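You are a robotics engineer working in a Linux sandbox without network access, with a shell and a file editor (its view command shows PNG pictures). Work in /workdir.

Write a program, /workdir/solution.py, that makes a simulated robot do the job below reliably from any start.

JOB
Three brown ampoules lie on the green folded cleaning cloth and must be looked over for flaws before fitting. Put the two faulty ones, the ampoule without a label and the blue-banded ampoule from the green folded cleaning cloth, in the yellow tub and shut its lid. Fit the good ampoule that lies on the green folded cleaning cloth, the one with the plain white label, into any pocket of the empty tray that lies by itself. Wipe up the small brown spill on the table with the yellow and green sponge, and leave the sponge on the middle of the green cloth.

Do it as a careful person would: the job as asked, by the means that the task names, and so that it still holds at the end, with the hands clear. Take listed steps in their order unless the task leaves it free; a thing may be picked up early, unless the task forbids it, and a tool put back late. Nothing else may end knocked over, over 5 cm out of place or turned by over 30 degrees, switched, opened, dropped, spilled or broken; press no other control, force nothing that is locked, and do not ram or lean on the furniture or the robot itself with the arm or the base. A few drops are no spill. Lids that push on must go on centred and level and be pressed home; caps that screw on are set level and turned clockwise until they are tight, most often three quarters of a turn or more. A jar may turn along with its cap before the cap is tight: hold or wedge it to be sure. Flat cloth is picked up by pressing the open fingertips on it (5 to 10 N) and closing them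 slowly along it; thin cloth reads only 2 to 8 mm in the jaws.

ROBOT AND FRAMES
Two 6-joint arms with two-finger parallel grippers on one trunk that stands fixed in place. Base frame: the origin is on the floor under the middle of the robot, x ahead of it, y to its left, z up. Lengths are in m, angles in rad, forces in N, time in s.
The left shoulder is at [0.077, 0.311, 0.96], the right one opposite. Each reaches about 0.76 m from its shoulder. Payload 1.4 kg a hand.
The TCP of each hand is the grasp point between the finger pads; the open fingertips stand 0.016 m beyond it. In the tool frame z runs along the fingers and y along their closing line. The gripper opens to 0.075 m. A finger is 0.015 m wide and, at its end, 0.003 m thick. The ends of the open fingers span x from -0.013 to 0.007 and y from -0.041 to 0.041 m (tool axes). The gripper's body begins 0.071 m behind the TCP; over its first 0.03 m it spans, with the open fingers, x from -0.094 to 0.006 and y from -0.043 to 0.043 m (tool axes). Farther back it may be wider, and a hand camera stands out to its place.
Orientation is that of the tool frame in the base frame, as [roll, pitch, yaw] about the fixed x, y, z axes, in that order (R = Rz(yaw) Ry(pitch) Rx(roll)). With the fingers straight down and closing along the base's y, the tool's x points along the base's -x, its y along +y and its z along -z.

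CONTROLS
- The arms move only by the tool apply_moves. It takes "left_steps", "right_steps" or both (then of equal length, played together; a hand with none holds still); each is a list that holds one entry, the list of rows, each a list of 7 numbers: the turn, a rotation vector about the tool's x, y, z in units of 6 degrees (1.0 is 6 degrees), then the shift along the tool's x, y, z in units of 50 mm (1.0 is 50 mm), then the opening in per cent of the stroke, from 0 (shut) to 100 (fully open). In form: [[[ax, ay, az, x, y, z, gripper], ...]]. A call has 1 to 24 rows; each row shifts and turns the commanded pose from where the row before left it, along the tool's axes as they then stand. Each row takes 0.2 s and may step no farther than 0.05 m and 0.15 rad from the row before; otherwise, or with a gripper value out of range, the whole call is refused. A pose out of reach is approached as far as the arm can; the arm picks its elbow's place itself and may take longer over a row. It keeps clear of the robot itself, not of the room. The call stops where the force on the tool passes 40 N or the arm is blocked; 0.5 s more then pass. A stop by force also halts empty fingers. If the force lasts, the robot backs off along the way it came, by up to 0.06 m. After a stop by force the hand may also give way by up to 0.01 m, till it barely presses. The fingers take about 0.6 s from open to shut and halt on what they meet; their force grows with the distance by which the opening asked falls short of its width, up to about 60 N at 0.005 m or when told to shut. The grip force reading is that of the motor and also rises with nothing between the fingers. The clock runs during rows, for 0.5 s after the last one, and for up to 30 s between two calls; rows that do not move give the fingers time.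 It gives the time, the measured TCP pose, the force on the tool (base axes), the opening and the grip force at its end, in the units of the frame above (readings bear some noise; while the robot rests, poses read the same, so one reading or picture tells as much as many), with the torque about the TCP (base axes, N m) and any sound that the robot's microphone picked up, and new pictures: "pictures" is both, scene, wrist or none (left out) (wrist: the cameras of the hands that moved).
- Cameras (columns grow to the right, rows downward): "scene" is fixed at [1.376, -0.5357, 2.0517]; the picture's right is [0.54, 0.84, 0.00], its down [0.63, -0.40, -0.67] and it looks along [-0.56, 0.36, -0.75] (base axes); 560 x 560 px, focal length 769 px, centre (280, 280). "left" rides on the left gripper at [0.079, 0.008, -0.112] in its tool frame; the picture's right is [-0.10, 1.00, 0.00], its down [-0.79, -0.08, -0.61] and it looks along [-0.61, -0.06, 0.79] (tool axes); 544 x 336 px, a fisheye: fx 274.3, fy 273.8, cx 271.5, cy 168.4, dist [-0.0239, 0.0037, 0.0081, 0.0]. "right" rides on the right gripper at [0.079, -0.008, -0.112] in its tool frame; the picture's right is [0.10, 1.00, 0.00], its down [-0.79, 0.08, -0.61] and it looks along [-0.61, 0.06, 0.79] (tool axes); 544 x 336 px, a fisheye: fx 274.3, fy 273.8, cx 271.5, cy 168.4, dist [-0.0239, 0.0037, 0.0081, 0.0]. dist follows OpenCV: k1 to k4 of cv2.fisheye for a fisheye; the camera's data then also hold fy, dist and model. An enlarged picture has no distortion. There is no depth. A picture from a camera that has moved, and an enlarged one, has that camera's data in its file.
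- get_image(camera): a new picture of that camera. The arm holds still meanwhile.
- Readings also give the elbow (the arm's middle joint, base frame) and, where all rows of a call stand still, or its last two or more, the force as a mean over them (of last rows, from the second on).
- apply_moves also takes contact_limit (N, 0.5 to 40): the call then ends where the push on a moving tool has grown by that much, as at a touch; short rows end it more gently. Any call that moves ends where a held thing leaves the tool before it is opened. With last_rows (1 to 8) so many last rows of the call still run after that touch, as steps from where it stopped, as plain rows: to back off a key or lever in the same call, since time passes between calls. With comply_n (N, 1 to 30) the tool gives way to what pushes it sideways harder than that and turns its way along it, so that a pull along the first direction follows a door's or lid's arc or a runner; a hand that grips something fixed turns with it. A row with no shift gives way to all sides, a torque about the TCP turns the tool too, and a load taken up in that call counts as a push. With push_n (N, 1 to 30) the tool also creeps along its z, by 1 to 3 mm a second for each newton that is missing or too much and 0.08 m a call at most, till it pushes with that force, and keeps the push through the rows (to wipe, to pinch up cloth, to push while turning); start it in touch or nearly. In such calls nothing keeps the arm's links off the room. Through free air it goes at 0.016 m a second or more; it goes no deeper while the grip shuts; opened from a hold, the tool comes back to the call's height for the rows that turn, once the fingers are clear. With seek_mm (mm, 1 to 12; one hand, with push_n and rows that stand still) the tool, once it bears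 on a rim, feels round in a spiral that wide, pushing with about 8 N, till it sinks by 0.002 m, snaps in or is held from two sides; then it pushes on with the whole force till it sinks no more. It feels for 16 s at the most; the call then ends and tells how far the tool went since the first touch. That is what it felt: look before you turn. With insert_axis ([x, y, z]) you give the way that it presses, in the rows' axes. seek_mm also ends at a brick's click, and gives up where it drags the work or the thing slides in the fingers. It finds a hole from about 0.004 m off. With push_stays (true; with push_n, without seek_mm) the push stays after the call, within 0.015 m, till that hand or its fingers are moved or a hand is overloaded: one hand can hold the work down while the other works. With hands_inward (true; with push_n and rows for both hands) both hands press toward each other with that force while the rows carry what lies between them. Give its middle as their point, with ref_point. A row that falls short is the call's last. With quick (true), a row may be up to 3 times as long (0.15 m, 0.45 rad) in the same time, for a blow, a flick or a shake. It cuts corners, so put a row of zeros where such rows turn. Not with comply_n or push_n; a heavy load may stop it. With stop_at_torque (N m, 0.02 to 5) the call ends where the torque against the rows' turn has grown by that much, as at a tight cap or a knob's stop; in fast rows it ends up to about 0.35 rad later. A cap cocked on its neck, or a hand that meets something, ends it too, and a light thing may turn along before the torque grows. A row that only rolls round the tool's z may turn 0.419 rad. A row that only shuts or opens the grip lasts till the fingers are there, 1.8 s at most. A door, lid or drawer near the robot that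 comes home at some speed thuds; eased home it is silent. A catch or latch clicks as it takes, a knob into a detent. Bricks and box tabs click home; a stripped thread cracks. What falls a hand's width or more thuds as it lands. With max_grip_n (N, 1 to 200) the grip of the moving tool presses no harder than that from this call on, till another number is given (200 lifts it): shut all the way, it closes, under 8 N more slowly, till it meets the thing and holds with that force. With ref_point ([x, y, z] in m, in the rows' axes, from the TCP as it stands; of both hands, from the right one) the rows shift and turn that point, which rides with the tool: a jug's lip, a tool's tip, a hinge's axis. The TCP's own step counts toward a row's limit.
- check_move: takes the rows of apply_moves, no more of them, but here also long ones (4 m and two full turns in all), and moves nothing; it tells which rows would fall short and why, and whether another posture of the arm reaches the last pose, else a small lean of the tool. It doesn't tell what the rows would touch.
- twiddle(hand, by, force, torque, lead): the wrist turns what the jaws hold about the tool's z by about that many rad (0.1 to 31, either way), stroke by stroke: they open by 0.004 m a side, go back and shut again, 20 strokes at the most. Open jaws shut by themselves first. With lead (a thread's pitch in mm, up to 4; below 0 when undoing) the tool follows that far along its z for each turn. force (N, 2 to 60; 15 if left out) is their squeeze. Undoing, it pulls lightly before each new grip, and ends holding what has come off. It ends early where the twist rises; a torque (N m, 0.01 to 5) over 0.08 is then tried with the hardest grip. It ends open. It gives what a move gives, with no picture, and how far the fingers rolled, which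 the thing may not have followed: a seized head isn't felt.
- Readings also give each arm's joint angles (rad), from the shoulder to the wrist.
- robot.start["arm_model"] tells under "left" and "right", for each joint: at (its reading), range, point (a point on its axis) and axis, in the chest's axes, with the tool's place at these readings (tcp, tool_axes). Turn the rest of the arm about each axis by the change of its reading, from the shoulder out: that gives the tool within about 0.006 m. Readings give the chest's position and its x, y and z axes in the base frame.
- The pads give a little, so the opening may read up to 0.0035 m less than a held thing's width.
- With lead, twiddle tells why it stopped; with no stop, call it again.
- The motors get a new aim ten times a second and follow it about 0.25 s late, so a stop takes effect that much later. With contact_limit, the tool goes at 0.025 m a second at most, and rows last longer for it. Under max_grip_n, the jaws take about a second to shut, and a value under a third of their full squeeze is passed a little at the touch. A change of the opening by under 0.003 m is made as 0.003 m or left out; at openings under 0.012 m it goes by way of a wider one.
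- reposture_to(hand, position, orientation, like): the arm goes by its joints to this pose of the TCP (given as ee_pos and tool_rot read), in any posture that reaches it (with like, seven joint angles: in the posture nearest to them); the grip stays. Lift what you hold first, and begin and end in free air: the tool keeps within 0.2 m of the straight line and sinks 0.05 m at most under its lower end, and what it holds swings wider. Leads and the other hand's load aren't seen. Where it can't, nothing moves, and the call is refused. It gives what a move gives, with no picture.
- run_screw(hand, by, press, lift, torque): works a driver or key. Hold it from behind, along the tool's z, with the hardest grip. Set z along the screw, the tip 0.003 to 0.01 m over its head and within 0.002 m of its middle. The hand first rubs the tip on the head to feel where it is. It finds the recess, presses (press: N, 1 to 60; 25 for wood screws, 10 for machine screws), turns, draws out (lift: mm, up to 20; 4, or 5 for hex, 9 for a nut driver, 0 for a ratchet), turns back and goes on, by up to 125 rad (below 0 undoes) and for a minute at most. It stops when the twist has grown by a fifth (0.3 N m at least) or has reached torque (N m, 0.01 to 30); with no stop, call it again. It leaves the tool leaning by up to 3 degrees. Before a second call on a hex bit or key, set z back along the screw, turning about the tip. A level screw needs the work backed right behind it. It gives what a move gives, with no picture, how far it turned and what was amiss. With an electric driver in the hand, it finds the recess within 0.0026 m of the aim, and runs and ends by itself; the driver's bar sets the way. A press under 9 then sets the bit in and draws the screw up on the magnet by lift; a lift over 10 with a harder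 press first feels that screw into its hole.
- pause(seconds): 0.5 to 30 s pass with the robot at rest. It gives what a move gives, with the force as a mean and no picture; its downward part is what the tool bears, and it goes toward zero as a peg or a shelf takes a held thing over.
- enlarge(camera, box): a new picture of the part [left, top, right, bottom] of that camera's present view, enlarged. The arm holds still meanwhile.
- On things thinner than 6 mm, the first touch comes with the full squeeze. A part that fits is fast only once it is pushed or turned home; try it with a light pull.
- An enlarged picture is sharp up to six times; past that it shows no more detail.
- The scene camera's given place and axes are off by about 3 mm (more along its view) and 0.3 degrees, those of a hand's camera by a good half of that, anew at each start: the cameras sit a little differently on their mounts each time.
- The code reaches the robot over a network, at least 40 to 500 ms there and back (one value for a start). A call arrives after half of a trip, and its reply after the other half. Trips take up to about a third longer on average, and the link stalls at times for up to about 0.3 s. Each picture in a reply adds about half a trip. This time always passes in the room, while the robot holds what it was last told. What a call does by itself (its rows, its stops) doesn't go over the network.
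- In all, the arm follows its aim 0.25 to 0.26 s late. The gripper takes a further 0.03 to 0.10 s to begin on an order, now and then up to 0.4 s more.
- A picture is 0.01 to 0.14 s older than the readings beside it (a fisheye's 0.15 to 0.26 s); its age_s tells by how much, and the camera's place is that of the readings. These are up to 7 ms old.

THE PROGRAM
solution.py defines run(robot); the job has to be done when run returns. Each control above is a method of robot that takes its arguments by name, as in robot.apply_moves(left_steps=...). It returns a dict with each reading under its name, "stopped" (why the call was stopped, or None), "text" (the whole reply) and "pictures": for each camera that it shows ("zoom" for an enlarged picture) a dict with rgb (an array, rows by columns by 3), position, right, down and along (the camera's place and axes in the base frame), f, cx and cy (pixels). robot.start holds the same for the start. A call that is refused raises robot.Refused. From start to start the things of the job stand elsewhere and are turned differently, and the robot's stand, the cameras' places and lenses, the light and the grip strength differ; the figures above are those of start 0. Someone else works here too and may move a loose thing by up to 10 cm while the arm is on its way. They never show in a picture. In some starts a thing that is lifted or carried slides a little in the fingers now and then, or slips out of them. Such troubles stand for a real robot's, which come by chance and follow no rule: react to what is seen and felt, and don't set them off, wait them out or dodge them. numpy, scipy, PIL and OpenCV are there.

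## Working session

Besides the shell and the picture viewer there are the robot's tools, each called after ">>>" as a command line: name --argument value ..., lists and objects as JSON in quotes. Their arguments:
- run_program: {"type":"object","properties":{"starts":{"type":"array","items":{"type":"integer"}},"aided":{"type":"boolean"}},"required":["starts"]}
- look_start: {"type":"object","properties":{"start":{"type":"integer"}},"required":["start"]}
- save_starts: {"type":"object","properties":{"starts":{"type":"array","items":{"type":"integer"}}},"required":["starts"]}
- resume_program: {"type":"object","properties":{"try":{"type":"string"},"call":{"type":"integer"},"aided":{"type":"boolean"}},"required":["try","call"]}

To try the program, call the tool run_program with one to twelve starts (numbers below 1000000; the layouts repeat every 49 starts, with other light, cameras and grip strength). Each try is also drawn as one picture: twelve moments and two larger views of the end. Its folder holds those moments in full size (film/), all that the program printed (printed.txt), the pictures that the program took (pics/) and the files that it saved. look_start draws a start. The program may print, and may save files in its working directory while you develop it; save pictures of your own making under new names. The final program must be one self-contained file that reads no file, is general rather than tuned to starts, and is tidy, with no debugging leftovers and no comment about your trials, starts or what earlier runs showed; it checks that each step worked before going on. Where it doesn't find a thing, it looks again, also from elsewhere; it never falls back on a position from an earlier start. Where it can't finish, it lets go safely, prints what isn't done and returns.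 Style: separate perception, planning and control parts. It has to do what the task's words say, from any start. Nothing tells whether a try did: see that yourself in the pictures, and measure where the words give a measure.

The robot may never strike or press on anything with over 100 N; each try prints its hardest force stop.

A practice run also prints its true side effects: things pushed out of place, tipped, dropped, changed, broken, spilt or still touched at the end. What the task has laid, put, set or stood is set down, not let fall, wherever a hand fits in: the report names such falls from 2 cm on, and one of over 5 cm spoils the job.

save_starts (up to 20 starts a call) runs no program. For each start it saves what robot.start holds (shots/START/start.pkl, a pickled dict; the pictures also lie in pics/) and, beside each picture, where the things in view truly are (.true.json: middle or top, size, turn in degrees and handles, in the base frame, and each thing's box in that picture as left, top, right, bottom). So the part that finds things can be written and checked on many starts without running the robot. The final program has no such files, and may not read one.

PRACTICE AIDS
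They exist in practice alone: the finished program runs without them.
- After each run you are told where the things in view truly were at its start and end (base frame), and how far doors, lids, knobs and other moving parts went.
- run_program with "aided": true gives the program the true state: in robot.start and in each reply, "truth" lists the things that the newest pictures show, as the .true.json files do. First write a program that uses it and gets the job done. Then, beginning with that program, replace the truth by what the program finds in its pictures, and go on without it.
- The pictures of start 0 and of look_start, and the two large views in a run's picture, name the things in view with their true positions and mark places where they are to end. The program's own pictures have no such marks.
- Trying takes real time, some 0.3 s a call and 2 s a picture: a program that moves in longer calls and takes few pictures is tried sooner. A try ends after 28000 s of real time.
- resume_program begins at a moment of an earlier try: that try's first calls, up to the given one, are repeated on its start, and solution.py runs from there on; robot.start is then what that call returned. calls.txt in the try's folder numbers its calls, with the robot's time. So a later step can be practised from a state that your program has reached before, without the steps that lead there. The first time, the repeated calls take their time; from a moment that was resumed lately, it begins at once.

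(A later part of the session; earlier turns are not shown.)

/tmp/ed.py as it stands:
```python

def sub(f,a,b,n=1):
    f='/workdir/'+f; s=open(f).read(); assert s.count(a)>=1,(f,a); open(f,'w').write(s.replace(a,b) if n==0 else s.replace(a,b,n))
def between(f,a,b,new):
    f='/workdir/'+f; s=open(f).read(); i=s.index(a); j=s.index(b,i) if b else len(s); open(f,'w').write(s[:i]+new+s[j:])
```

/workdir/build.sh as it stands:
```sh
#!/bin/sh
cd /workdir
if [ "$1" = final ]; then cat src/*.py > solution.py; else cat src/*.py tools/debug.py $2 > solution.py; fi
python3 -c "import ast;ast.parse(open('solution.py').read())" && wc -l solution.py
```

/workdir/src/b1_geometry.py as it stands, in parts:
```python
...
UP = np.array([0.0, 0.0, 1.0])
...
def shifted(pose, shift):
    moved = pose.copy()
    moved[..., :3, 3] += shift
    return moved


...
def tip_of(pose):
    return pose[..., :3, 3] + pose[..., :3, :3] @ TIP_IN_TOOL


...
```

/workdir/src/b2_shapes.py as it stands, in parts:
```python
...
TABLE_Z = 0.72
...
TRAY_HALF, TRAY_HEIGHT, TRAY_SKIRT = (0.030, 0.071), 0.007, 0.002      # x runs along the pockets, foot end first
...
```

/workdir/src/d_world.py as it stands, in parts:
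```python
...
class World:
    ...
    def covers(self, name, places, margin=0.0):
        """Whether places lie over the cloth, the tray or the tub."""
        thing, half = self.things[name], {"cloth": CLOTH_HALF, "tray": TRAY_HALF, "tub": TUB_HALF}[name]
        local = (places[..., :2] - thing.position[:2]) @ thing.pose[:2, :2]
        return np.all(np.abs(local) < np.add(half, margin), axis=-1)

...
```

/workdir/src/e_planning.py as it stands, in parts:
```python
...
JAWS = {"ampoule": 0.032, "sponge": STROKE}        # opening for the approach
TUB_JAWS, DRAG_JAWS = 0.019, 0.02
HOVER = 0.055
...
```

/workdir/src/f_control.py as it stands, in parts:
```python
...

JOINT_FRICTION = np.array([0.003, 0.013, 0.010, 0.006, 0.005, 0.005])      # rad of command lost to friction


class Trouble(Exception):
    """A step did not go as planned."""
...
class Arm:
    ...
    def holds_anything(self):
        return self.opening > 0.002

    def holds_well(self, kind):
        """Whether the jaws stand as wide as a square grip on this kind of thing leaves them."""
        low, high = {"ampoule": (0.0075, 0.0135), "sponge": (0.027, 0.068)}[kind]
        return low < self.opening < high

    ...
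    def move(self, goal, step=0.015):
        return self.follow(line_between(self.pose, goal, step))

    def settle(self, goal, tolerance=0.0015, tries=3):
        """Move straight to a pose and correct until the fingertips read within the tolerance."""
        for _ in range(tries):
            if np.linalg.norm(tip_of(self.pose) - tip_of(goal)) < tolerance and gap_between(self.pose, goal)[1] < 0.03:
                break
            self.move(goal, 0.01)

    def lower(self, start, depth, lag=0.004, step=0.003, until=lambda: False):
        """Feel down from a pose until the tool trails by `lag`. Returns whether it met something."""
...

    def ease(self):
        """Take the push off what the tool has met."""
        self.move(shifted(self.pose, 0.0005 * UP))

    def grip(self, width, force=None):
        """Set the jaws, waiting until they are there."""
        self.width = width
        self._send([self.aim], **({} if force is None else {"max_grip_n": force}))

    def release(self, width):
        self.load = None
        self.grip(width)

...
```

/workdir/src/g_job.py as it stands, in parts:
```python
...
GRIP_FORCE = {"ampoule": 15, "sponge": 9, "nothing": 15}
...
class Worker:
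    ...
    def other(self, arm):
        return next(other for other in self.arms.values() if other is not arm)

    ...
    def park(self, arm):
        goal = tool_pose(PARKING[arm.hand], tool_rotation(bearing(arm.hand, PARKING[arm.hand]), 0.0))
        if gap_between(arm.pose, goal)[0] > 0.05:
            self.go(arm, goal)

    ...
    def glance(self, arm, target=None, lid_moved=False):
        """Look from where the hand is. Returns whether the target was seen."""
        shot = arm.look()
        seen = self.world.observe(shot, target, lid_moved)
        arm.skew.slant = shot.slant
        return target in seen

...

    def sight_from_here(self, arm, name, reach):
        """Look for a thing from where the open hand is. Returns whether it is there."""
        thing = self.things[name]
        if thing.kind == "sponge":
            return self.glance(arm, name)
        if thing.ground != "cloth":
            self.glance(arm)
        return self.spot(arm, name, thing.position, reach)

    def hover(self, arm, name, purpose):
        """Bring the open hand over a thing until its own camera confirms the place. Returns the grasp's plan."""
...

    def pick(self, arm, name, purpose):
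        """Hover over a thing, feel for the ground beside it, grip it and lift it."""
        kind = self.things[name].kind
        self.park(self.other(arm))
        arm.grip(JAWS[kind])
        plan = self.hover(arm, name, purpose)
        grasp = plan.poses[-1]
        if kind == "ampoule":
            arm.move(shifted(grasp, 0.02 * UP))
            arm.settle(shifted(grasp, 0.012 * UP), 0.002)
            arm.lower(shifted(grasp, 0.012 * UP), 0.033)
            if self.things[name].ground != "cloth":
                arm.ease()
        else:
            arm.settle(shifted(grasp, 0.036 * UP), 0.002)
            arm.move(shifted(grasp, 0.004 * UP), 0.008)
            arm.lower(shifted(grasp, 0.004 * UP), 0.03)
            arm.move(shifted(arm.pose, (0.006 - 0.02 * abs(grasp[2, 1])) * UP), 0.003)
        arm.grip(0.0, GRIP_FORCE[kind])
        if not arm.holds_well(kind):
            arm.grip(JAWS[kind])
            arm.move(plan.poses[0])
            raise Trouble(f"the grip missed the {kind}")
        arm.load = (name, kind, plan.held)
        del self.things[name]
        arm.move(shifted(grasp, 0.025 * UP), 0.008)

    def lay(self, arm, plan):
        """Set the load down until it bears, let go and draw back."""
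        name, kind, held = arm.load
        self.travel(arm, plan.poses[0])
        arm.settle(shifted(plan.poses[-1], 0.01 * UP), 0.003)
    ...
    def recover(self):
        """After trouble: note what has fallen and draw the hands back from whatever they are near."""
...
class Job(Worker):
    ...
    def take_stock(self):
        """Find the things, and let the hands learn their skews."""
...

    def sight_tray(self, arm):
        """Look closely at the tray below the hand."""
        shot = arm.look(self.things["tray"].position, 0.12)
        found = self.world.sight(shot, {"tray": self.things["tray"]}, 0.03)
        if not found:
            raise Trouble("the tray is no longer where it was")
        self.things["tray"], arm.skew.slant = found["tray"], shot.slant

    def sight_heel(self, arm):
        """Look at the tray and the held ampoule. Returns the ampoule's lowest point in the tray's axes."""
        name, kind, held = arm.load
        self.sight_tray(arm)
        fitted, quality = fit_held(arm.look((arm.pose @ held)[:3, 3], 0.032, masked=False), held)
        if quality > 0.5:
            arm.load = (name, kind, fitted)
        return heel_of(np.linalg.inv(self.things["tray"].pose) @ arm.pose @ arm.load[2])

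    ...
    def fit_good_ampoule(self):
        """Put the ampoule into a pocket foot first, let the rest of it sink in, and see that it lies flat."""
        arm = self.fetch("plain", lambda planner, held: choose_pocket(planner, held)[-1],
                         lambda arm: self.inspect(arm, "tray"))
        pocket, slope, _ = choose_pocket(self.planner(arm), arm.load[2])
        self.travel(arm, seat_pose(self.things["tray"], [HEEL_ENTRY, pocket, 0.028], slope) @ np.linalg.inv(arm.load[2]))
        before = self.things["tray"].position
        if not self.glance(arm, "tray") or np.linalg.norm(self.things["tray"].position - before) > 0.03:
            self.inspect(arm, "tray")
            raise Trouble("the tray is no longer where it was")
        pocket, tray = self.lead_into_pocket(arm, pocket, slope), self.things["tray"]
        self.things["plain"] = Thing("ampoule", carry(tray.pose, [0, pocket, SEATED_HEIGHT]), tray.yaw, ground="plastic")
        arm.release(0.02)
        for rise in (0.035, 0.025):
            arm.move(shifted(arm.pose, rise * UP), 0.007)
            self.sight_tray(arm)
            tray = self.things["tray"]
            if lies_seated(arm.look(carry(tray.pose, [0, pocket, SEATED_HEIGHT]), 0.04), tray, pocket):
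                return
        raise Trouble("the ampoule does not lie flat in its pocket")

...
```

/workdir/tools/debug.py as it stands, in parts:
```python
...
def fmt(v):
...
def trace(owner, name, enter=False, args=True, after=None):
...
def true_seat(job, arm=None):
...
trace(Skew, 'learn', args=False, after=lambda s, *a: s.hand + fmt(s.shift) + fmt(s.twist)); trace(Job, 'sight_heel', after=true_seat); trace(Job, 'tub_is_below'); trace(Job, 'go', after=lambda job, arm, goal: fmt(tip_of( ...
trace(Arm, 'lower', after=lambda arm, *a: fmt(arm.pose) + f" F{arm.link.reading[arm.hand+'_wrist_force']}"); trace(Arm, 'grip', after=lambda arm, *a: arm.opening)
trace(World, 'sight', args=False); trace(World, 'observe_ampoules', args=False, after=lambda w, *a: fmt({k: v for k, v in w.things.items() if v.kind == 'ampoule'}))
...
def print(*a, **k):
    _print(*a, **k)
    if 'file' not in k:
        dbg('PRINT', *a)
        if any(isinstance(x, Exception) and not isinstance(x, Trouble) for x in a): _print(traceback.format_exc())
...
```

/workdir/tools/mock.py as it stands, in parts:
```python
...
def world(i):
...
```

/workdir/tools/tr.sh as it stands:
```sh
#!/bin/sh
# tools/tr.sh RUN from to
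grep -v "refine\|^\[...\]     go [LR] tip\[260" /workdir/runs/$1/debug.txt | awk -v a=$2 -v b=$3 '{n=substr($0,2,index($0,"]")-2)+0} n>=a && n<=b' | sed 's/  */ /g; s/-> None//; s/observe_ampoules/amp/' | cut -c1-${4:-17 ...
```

```bash
cd /workdir && tools/tr.sh 025_start188 0 135 165
```

```text
[ 0] > take_stock 
[ 1] sight #0 -> {cloth[452, 174, 720] y0} 
[ 1] sight #0 -> {} 
[ 1] sight #0 -> {tray[393, -27, 720] y-0} 
[ 1] sight #0 -> {sponge[617, -287, 720] y-73} 
[ 1] sight #0 -> {spill[392, -192, 720] y0} 
[ 3] > survey (tub)
[ 4] sight #1 -> {} 
[ 5] go R tip[355, -257, 943] t7  [-0.8, -0.7, 1.0]
[ 7] sight #2 -> {} 
[ 9] go L tip[346, 153, 943] t7  [0.7, -2.3, -1.0]
[ 11] sight #3 -> {tub[587, -71, 720] y147 lid121} 
[ 11] > inspect R tray
[ 13] go R tip[339, -71, 868] t7  [-4.2, -1.3, -0.6]
[ 15] sight #4 -> {tray[390, -1, 720] y2} 
[ 16] sight #5 -> {tray[390, -2, 720] y3} 
[ 18] sight #6 -> {tray[393, -27, 720] y-0} 
[ 18] > inspect L tray
[ 19] go L tip[363, 23, 815] t7  [-2.5, -3.1, -1.4]
[ 21] sight #7 -> {cloth[446, 166, 720] y0, tray[397, -30, 720] y-1} 
[ 22] sight #8 -> {tray[397, -30, 720] y-1} 
[ 22] > inspect R tray
[ 24] go R tip[342, -74, 868] t7  [-3.3, -1.1, -4.1]
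[ 26] sight #9 -> {tray[390, -4, 720] y3} 
[ 27] sight #10 -> {tray[390, -3, 720] y3} 
[ 27] learn  left[-4.8, -1.0, 1.6][-17.1, -36.5, 15.1]
[ 27] learn  right[-13.3, -15.9, -2.1][8.3, 113.2, -52.6]
[ 27] sight #6 -> {cloth[453, 172, 720] y0} 
[ 27] sight #6 -> {} 
[ 27] sight #6 -> {tray[393, -27, 720] y-0} 
[ 27] sight #6 -> {sponge[618, -287, 720] y-73} 
[ 27] > inspect R tub
[ 28] go R tip[503, -107, 931] t19  [2.3, 0.7, -0.7]
[ 30] sight #11 -> {sponge[616, -299, 720] y-73, tub[607, -82, 720] y146 lid120} 
[ 30] > fit_good_ampoule 
[ 30] > find_ampoule plain
[ 32] go L tip[426, 182, 818] t7  [2.2, -2.9, 1.0]
[ 34] sight #12 -> {cloth[439, 170, 720] y0, tray[389, -30, 720] y-1} 
[ 35] amp #13 plain -> True {ampoule[448, 172, 745] y-1, ampoule[447, 116, 745] y0, ampoule[449, 223, 745] y-1}
[ 35] > inspect L tray
[ 36] go L tip[362, -4, 815] t7  [0.2, -0.1, -0.7]
[ 38] sight #14 -> {tray[393, -27, 720] y-0} 
[ 38] > pick L plain
[ 39] grip L 0.032  0.0319
[ 40] go L tip[440, 116, 802] t6  [-2.1, 2.1, -1.4]
[ 42] amp #15 plain -> True {ampoule[448, 172, 745] y-1, ampoule[445, 120, 745] y-1, ampoule[449, 223, 745] y-1}
[ 51] lower L tip[442, 120, 754] t6 0.033 -> True tip[441, 120, 738] t6 F[2.3, -2.7, 5.6]
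[ 52] grip L 0 15  0.0095
[ 54] go L tip[390, -33, 757] t28  [-2.2, 3.3, -4.1]
[ 56] sight #16 -> {cloth[429, 157, 720] y0, spill[390, -198, 720] y0, tray[392, -24, 720] y0} 
[ 57] sight #17 -> {tray[391, -24, 720] y0} 
[ 58] sight_heel L -> [-24.1, -5.8, 27.0] est [-4.3, -5.9, 41.3] held [-2.3, 0.5, 10.1] -2 TRUE [-5.0, -5.0, 40.0] tray [390.0, -30.0] ERR [-0.7, 0.9, -1.3]
[ 63] sight #19 -> {tray[391, -25, 720] y0} 
[ 64] sight_heel L -> [-25.1, -5.3, 12.3] est [-4.2, -5.3, 24.9] held [-1.4, 0.3, 10.1] -5 TRUE [-4.0, -5.0, 24.0] tray [390.0, -30.0] ERR [0.2, 0.3, -0.9]
[ 69] sight #21 -> {tray[392, -23, 720] y0} 
[ 70] sight_heel L -> [-20.9, -10.3, 14.8] est [-0.5, -10.3, 28.2] held [-1.5, 0.8, 9.6] -5 TRUE [0.0, -10.0, 27.0] tray [390.0, -30.0] ERR [0.5, 0.3, -1.2]
[ 75] sight #23 -> {tray[391, -24, 720] y0} 
[ 76] sight_heel L -> [-21.8, -6.2, 11.3] est [-1.5, -6.2, 24.8] held [-1.2, 0.5, 9.8] -6 TRUE [-1.0, -6.0, 24.0] tray [390.0, -30.0] ERR [0.5, 0.2, -0.8]
[ 79] sight #25 -> {tray[390, -24, 720] y0} 
[ 80] sight_heel L -> [-20.0, -6.4, 3.1] est [0.2, -6.4, 16.8] held [-1.2, 0.8, 9.9] -5 TRUE [0.0, -6.0, 16.0] tray [390.0, -30.0] ERR [-0.2, 0.4, -0.8]
[ 83] sight #27 -> {tray[389, -24, 720] y-0} 
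[ 84] sight_heel L -> [-20.4, -6.4, 3.3] est [-0.1, -6.4, 16.8] held [-1.3, 0.6, 10.0] -6 TRUE [1.0, -6.0, 16.0] tray [389.0, -30.0] ERR [1.1, 0.4, -0.8]
[ 85] grip L 0.02  0.0201
[ 88] sight #29 -> {tray[390, -22, 720] y0} 
[ 89] lies_seated #30 -> True TRUE [0.0, -7.0, 6.0] tray [389.0, -28.0]
[ 89] PRINT fit ok -0.0218 TRUE [0.0, -7.0, 6.0] tray [389.0, -28.0]
[ 89] > fit_good_ampoule 
[ 89] > find_ampoule plain
[ 91] go R tip[369, -48, 818] t7  [-0.1, 3.2, -0.3]
[ 93] sight #31 -> {tray[391, -23, 720] y-0} 
[ 94] amp #32 plain -> True {ampoule[448, 172, 745] y-1, ampoule[449, 223, 745] y-1, ampoule[391, -29, 727] y-1}
[ 94] > inspect R tray
[ 95] go R tip[362, -47, 815] t7  [-1.1, -0.1, -3.7]
[ 97] sight #33 -> {tray[392, -23, 720] y-1} 
[ 97] > pick R plain
[ 98] grip R 0.032  0.0323
[ 99] go R tip[384, -29, 784] t6  [-0.3, -1.0, -0.8]
[101] sight #34 -> {cloth[437, 160, 720] y0, spill[393, -207, 720] y0, tray[393, -27, 720] y-1} 
[102] amp #35 plain -> True {ampoule[448, 172, 745] y-1, ampoule[449, 223, 745] y-1, ampoule[395, -33, 727] y-0}
[110] lower R tip[392, -33, 735] t6 0.033 -> True tip[392, -33, 723] t6 F[-4.5, -3.2, 7.3]
[112] grip R 0 15  0.0194
[113] grip R 0.032  0.0312
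[114] PRINT fit failed -0.0175 the grip missed the ampoule 
[114] > recover 
[115] > fit_good_ampoule 
[115] > find_ampoule plain
[116] go R tip[374, -50, 818] t7  [-0.2, -0.1, -0.8]
[118] sight #36 -> {} 
[119] amp #37 plain -> False {ampoule[448, 172, 745] y-1, ampoule[449, 223, 745] y-1}
[120] go R tip[386, -107, 895] t7  [0.4, 0.8, 1.1]
[122] sight #38 -> {tub[607, -77, 720] y147 lid121} 
[123] amp #39 plain -> False {ampoule[448, 172, 745] y-1, ampoule[449, 223, 745] y-1}
[123] > inspect L cloth
[125] go L tip[377, 182, 878] t7  [1.2, 1.2, -2.7]
[127] sight #40 -> {cloth[431, 169, 720] y0} 
[128] go L tip[391, 183, 844] t7  [-0.4, 1.3, -5.1]
[130] sight #41 -> {cloth[431, 172, 720] y0} 
[131] amp #42 plain -> False {ampoule[449, 173, 745] y-3, ampoule[450, 224, 745] y-1}
[133] go R tip[321, -25, 895] t7  [5.3, 4.0, 2.6]
[135] sight #43 -> {spill[396, -210, 720] y0} 
```

```bash
cd /workdir && grep -h "grip [LR] 0 15" runs/02*/debug.txt runs/019*/debug.txt | awk '{print $NF}' | sort -n | uniq -c | tr '\n' ';'; python3 - <<'E'
exec(open('/tmp/ed.py').read())
f='src/g_job.py'
between(f,'    def pick(self, arm, name, purpose):','        arm.load = (name, kind, plan.held)','''    def pick(self, arm, name, purpose):
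        """Hover over a thing, feel for the ground beside it, grip it and lift it."""
        kind, ground = self.things[name].kind, self.things[name].ground
        jaws = POCKET_JAWS if ground == "plastic" else JAWS[kind]
        self.park(self.other(arm))
        arm.grip(jaws)
        plan = self.hover(arm, name, purpose)
        grasp = plan.poses[-1]
        if kind == "ampoule":
            arm.move(shifted(grasp, 0.02 * UP))
            arm.settle(shifted(grasp, 0.012 * UP), 0.002)
            arm.lower(shifted(grasp, 0.012 * UP), 0.033)
            if ground != "cloth":
                arm.ease(TABLE_Z + TRAY_HEIGHT * (ground == "plastic"))
        else:
            arm.settle(shifted(grasp, 0.036 * UP), 0.002)
            arm.move(shifted(grasp, 0.004 * UP), 0.008)
            arm.lower(shifted(grasp, 0.004 * UP), 0.03)
            arm.move(shifted(arm.pose, (0.006 - 0.02 * abs(grasp[2, 1])) * UP), 0.003)
        arm.grip(0.0, GRIP_FORCE[kind])
        for _ in range(4 * (ground == "plastic")):
            if arm.holds_anything() and not arm.holds_well(kind):       # the fingertips have caught the tray's ridges
                arm.grip(jaws)
                arm.move(shifted(arm.pose, 0.0015 * UP))
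                arm.grip(0.0)
        if not arm.holds_well(kind):
            arm.grip(jaws)
            arm.move(shifted(arm.pose, 0.015 * UP), 0.008)
            arm.move(plan.poses[0])
            raise Trouble(f"the grip missed the {kind}")
''')
sub(f,'''        if thing.ground != "cloth":
            self.glance(arm)
        return self.spot''','''        if thing.ground != "cloth":
            self.glance(arm)
        if thing.ground == "plastic" and self.world.covers("tray", thing.position, 0.01):
            self.sight_tray(arm)
        return self.spot''')
s=open('src/g_job.py').read()
i=s.index('    def sight_tray(self'); j=s.index('    def sight_heel(self'); blk=s[i:j]; s=s[:i]+s[j:]
s=s.replace('    def sight_from_here(',blk+'    def sight_from_here(',1); open('src/g_job.py','w').write(s)
sub('src/e_planning.py','TUB_JAWS, DRAG_JAWS = 0.019, 0.02','TUB_JAWS, DRAG_JAWS, POCKET_JAWS = 0.019, 0.02, 0.021')
sub(f,'arm.release(0.02)','arm.release(POCKET_JAWS)')
between('src/f_control.py','    def ease(self):','    def grip(','''    def ease(self, height=0.0):
        """Take the push off what the tool has met, and bring the fingertips up to `height` if they are lower."""
        self.move(shifted(self.pose, (max(height - tip_of(self.pose)[2], 0) + 0.0005) * UP), 0.003)

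''')
sub(f,'arm.ease(TABLE_Z + TRAY_HEIGHT * (ground == "plastic"))','arm.ease(TABLE_Z + TRAY_HEIGHT if ground == "plastic" else 0.0)')
sub('src/f_control.py','(0.0075, 0.0135)','(0.007, 0.0125)')
sub('tools/debug.py',"trace(Arm, 'grip', after=lambda arm, *a: arm.opening)","trace(Arm, 'grip', after=lambda arm, *a: f'{arm.opening} {fmt(arm.pose)}')")
E
cat > /tmp/x.py <<'E'
def MAIN(job):
    global HEEL_ENTRY
    job.take_stock()
    for entry in (-0.0185,-0.0218):
        HEEL_ENTRY=entry
        try:
            job.fit_good_ampoule(); print('fit ok',entry,true_seat(None))
        except Trouble as t:
            print('fit failed',entry,t,true_seat(None)); job.recover()
E
./build.sh dev /tmp/x.py
```

```text
     25 0.0;      2 0.0001;      3 0.0004;      1 0.0037;      1 0.0055;      3 0.0057;      5 0.0091;     14 0.0092;      8 0.0093;     16 0.0094;     24 0.0095;     15 0.0096;      1 0.0097;      2 0.0099;      1 0.0143;      1 0.0194;      1 0.0304;      2 0.033;      1 0.04;1994 solution.py
```

>>> run_program --starts '[157,188]' --aided true

```text
start 157: the program ran to its end; ended at 156 s after 138 calls; force stops 0; side effects: sponge was laid on the spill, not wiped over it; picture: runs/026_start157/film.png
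truly, at the start (base frame, m): unlabelled ampoule middle [0.446, 0.17, 0.745], turned -90.0 degrees; yellow reject tub top [0.591, -0.125, 0.723], turned 43.0 degrees; blue-banded ampoule middle [0.446, 0.12, 0.745], turned -90.0 degrees; reject tub lid middle [0.543, -0.074, 0.856], turned to 120.2 degrees (shut 0.0, open 125.0); ampoule middle [0.446, 0.065, 0.745], turned -90.0 degrees; empty ampoule tray top [0.39, -0.08, 0.721], turned -90.0 degrees; sponge middle [0.549, -0.3, 0.736]; folded cleaning cloth middle [0.44, 0.12, 0.73], turned -90.0 degrees; empty ampoule tray middle [0.39, -0.08, 0.723], turned -90.0 degrees; long carton flap middle [0.596, 0.578, 0.874], turned to 128.0 degrees (shut 0.0, open 170.0); yellow reject tub middle [0.591, -0.126, 0.767], turned 43.0 degrees; short carton flap middle [0.464, 0.741, 0.824], turned to 3.9 degrees (shut 0.0, open 170.0)
truly, at the end (base frame, m): unlabelled ampoule middle [0.446, 0.169, 0.745], turned -90.0 degrees; yellow reject tub top [0.591, -0.125, 0.723], turned 43.0 degrees; blue-banded ampoule middle [0.446, 0.119, 0.745], turned -90.0 degrees; reject tub lid middle [0.543, -0.074, 0.856], turned to 120.2 degrees (shut 0.0, open 125.0); ampoule middle [0.394, -0.082, 0.726], turned -92.0 degrees; empty ampoule tray top [0.394, -0.076, 0.721], turned -92.0 degrees; sponge middle [0.549, -0.3, 0.736]; folded cleaning cloth middle [0.44, 0.119, 0.73], turned -90.0 degrees; empty ampoule tray middle [0.394, -0.076, 0.723], turned -92.0 degrees; yellow reject tub middle [0.591, -0.126, 0.767], turned 43.0 degrees; carton side panel middle [0.703, -0.123, 0.721], turned to 86.0 degrees (shut 86.0, open 0.0); carton front panel middle [0.728, -0.121, 0.722], turned to 86.0 degrees (shut 86.0, open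 0.0); carton end flap middle [0.739, -0.037, 0.721], turned to 90.0 degrees (shut 0.0, open 92.0); flat medicine carton middle [0.745, -0.12, 0.72], turned -86.0 degrees; carton end flap middle [0.751, -0.203, 0.721], turned to 90.0 degrees (shut 0.0, open 92.0); carton side panel middle [0.769, -0.118, 0.721], turned to 86.0 degrees (shut 86.0, open 0.0)
truly, parts that move: reject tub lid turns from 0 (shut) to 125 (open) degrees: 120.2 at the start, 120.2 to 120.2 on the way, 120.2 at the end; long carton flap turns from 0 (shut) to 170 (open) degrees: 128 at the start, 128 to 128 on the way, 128 at the end; short carton flap turns from 0 (shut) to 170 (open) degrees: 3.9 at the start, 3.9 to 3.9 on the way, 3.9 at the end; carton side panel turns from 86 (shut) to 0 (open) degrees: 1.2 at the start, 1.2 to 86 on the way, 86 at the end; carton front panel turns from 86 (shut) to 0 (open) degrees: 86 at the start, 1.2 to 86 on the way, 86 at the end; carton end flap turns from 0 (shut) to 92 (open) degrees: 90 at the start, 90 to 90 on the way, 90 at the end; carton side panel turns from 86 (shut) to 0 (open) degrees: 86 at the start, 86 to 86 on the way, 86 at the end; carton end flap turns from 0 (shut) to 92 (open) degrees: 90 at the start, 90 to 90 on the way, 90 at the end
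fit failed -0.0185 the ampoule does not lie flat in its pocket  TRUE [4.0, -8.0, 8.0] tray [391.0, -77.0]
fit ok -0.0218  TRUE [0.2, -6.0, 6.0] tray [394.0, -76.0]

start 188: the program ran to its end; ended at 167 s after 125 calls; force stops 0; side effects: sponge was laid on the spill, not wiped over it; picture: runs/026_start188/film.png
truly, at the start (base frame, m): unlabelled ampoule middle [0.446, 0.22, 0.745], turned -90.0 degrees; yellow reject tub top [0.602, -0.079, 0.723], turned 57.0 degrees; blue-banded ampoule middle [0.446, 0.17, 0.745], turned -90.0 degrees; reject tub lid middle [0.543, -0.041, 0.856], turned to 120.2 degrees (shut 0.0, open 125.0); ampoule middle [0.446, 0.115, 0.745], turned -90.0 degrees; empty ampoule tray top [0.39, -0.03, 0.721], turned -90.0 degrees; sponge middle [0.616, -0.293, 0.736]; folded cleaning cloth middle [0.44, 0.17, 0.73], turned -90.0 degrees; empty ampoule tray middle [0.39, -0.03, 0.723], turned -90.0 degrees; yellow reject tub middle [0.603, -0.08, 0.767], turned 57.0 degrees
truly, at the end (base frame, m): unlabelled ampoule middle [0.446, 0.22, 0.745], turned -90.0 degrees; yellow reject tub top [0.602, -0.079, 0.723], turned 57.0 degrees; blue-banded ampoule middle [0.446, 0.17, 0.745], turned -90.0 degrees; reject tub lid middle [0.543, -0.041, 0.856], turned to 120.2 degrees (shut 0.0, open 125.0); ampoule middle [0.385, -0.033, 0.726], turned 91.0 degrees; empty ampoule tray top [0.385, -0.026, 0.721], turned -89.0 degrees; sponge middle [0.616, -0.293, 0.736]; folded cleaning cloth middle [0.44, 0.17, 0.73], turned -90.0 degrees; empty ampoule tray middle [0.385, -0.026, 0.723], turned -89.0 degrees; yellow reject tub middle [0.603, -0.08, 0.767], turned 57.0 degrees; carton side panel middle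 [0.703, -0.073, 0.721], turned to 86.0 degrees (shut 86.0, open 0.0); carton front panel middle [0.728, -0.071, 0.722], turned to 86.0 degrees (shut 86.0, open 0.0); carton end flap middle [0.739, 0.013, 0.721], turned to 90.0 degrees (shut 0.0, open 92.0); flat medicine carton middle [0.745, -0.07, 0.72], turned -86.0 degrees; long carton flap middle [0.596, 0.628, 0.874], turned to 128.0 degrees (shut 0.0, open 170.0); carton end flap middle [0.751, -0.153, 0.721], turned to 90.0 degrees (shut 0.0, open 92.0)
truly, parts that move: reject tub lid turns from 0 (shut) to 125 (open) degrees: 120.2 at the start, 120.2 to 120.2 on the way, 120.2 at the end; long carton flap turns from 0 (shut) to 170 (open) degrees: 128 at the start, 128 to 128 on the way, 128 at the end; short carton flap turns from 0 (shut) to 170 (open) degrees: 3.9 at the start, 3.9 to 3.9 on the way, 3.9 at the end; carton side panel turns from 86 (shut) to 0 (open) degrees: 1.2 at the start, 1.2 to 86 on the way, 86 at the end; carton end flap turns from 0 (shut) to 92 (open) degrees: 90 at the start, 0 to 90 on the way, 90 at the end; carton side panel turns from 86 (shut) to 0 (open) degrees: 1.2 at the start, 1.2 to 1.2 on the way, 1.2 at the end; carton front panel turns from 86 (shut) to 0 (open) degrees: 1.2 at the start, 1.2 to 86 on the way, 86 at the end; carton side panel turns from 86 (shut) to 0 (open) degrees: 1.2 at the start, 1.2 to 1.2 on the way, 1.2 at the end
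fit ok -0.0185  TRUE [0.0, -7.0, 6.0] tray [390.0, -29.0]
fit failed -0.0218 the grip missed the ampoule  TRUE [-0.1, -7.0, 6.0] tray [385.0, -26.0]
```

```bash
cd /workdir && tools/tr.sh 026_start157 20 170 165 | grep -v " sight #\| go \|amp #"; tools/tr.sh 026_start188 84 170 165 | grep -v " sight #\| go \|amp #"; grep "learn" runs/026*/debug.txt
```

```text
[ 20] > fit_good_ampoule 
[ 20] > find_ampoule plain
[ 25] > inspect L tray
[ 28] > pick L plain
[ 29] grip L 0.032  0.0321 tip[362, -57, 809] t14
[ 42] lower L tip[440, 64, 754] t6 0.033 -> True tip[440, 64, 740] t6 F[4.0, -2.4, 4.7]
[ 43] grip L 0 15  0.0093 tip[439, 67, 740] t6
[ 49] sight_heel L -> [-16.1, -7.1, 34.3] est [4.6, -7.0, 47.3] held [-3.7, 0.9, 11.7] -6 TRUE [4.0, -7.0, 47.0] tray [390.0, -80.0] ERR [-0.6, -0.0, -0.3]
[ 55] sight_heel L -> [-20.0, -5.2, 12.0] est [0.6, -5.2, 25.1] held [-3.1, 1.0, 11.7] -7 TRUE [0.0, -5.0, 25.0] tray [390.0, -80.0] ERR [-0.6, 0.2, -0.1]
[ 59] sight_heel L -> [-18.0, -6.8, 3.6] est [2.2, -6.6, 17.2] held [-3.3, 1.0, 11.3] -7 TRUE [2.0, -7.0, 17.0] tray [391.0, -78.0] ERR [-0.2, -0.4, -0.2]
[ 60] grip L 0.021  0.0215 tip[388, -87, 731] t29
[ 64] lies_seated #21 -> False TRUE [4.0, -8.0, 8.0] tray [391.0, -77.0]
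[ 68] lies_seated #23 -> False TRUE [4.0, -8.0, 8.0] tray [391.0, -77.0]
[ 68] PRINT fit failed -0.0185 the ampoule does not lie flat in its pocket TRUE [4.0, -8.0, 8.0] tray [391.0, -77.0]
[ 68] > recover 
[ 69] > fit_good_ampoule 
[ 69] > find_ampoule plain
[ 74] > inspect L tray
[ 78] > pick L plain
[ 79] grip L 0.021  0.0215 tip[360, -43, 809] t14
[ 93] lower L tip[390, -85, 735] t12 0.033 -> True tip[392, -85, 727] t12 F[-3.1, 3.4, 3.1]
[ 95] grip L 0 15  0.0143 tip[392, -86, 727] t12
[ 96] grip L 0.021  0.0213 tip[391, -85, 726] t12
[ 98] grip L 0  0.0142 tip[390, -85, 728] t12
[ 99] grip L 0.021  0.0212 tip[390, -84, 728] t12
[101] grip L 0  0.0093 tip[390, -84, 730] t12
[107] sight_heel L -> [-26.1, -7.7, 31.3] est [-5.7, -6.9, 44.6] held [-3.7, -0.0, 13.0] -12 TRUE [-2.8, -5.1, 39.0] tray [393.0, -77.0] ERR [2.9, 1.8, -5.6]
[113] sight_heel L -> [-21.1, -6.6, 9.0] est [-1.2, -6.6, 23.2] held [-2.6, 0.9, 16.3] -10 TRUE [0.2, -7.0, 22.0] tray [393.0, -75.0] ERR [1.4, -0.4, -1.2]
[117] sight_heel L -> [-20.0, -11.2, 8.3] est [0.0, -11.1, 22.3] held [-3.0, 1.0, 17.1] -10 TRUE [0.4, -11.0, 21.0] tray [394.0, -76.0] ERR [0.4, 0.2, -1.3]
[123] sight_heel L -> [-19.3, -9.0, 12.6] est [0.8, -8.9, 26.3] held [-3.3, 1.1, 17.2] -10 TRUE [0.3, -8.0, 25.0] tray [394.0, -75.0] ERR [-0.6, 0.9, -1.3]
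[129] sight_heel L -> [-21.5, -6.1, 11.2] est [-1.3, -6.0, 24.9] held [-3.3, 1.0, 17.1] -9 TRUE [-1.8, -5.1, 24.0] tray [394.0, -75.0] ERR [-0.5, 1.0, -0.9]
[133] sight_heel L -> [-20.4, -7.5, 3.7] est [-0.2, -7.7, 17.4] held [-3.6, 0.8, 17.7] -9 TRUE [-0.7, -8.0, 17.0] tray [394.0, -75.0] ERR [-0.5, -0.4, -0.4]
[134] grip L 0.021  0.0213 tip[387, -84, 736] t31
[138] lies_seated #44 -> True TRUE [0.2, -6.0, 6.0] tray [394.0, -76.0]
[138] PRINT fit ok -0.0218 TRUE [0.2, -6.0, 6.0] tray [394.0, -76.0]
[138] cpu 13.460165698 wall 379.94016194343567
[ 87] sight_heel L -> [-20.3, -6.5, 2.7] est [0.0, -6.4, 16.3] held [-4.3, 0.7, 11.3] -5 TRUE [-1.0, -7.0, 16.0] tray [390.0, -29.0] ERR [-1.0, -0.6, -0.3]
[ 88] grip L 0.021  0.0213 tip[388, -30, 730] t27
[ 92] lies_seated #30 -> True TRUE [0.0, -7.0, 6.0] tray [390.0, -29.0]
[ 92] PRINT fit ok -0.0185 TRUE [0.0, -7.0, 6.0] tray [390.0, -29.0]
[ 92] > fit_good_ampoule 
[ 92] > find_ampoule plain
[ 97] > inspect R tray
[100] > pick R plain
[101] grip R 0.021  0.0213 tip[364, -47, 814] t7
[116] lower R tip[392, -35, 735] t6 0.033 -> True tip[394, -33, 720] t6 F[-2.4, -2.8, 10.7]
[118] grip R 0 15  0.0057 tip[394, -33, 728] t6
[119] grip R 0.021  0.0205 tip[394, -33, 728] t6
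[121] grip R 0  0.0 tip[394, -32, 732] t6
[122] grip R 0.021  0.0209 tip[393, -33, 732] t6
[124] PRINT fit failed -0.0218 the grip missed the ampoule TRUE [-0.1, -7.0, 6.0] tray [385.0, -26.0]
[124] > recover 
[125] cpu 18.82940274 wall 374.5848982334137
runs/026_start157/debug.txt:[ 17]     learn  -> None left[1.5, -6.9, 2.1][66.3, -37.2, 12.1]
runs/026_start157/debug.txt:[ 17]     learn  -> None right[-12.4, -13.3, -0.5][6.7, 88.2, -6.1]
runs/026_start188/debug.txt:[ 33]     learn  -> None left[-5.0, -1.0, 1.9][-15.1, -36.2, 17.1]
runs/026_start188/debug.txt:[ 33]     learn  -> None right[-13.4, -16.3, -2.5][3.3, 106.2, -51.9]
```

```bash
cd /workdir && python3 - <<'E'
exec(open('/tmp/ed.py').read())
f='src/g_job.py'
sub(f,"if arm.holds_anything() and not arm.holds_well(kind):       # the fingertips have caught the tray's ridges","if arm.opening > GRIP_WIDTHS[kind][1]:      # the fingertips have caught the tray's ridges")
f='src/f_control.py'
sub(f,'''        low, high = {"ampoule": (0.007, 0.0125), "sponge": (0.027, 0.068)}[kind]
''','''        low, high = GRIP_WIDTHS[kind]
''')
sub(f,'''rad of command lost to friction
''','''rad of command lost to friction
GRIP_WIDTHS = {"ampoule": (0.007, 0.0125), "sponge": (0.027, 0.068)}       # what the jaws read on a square grip
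''')
E
./build.sh dev
```

```text
1986 solution.py
```

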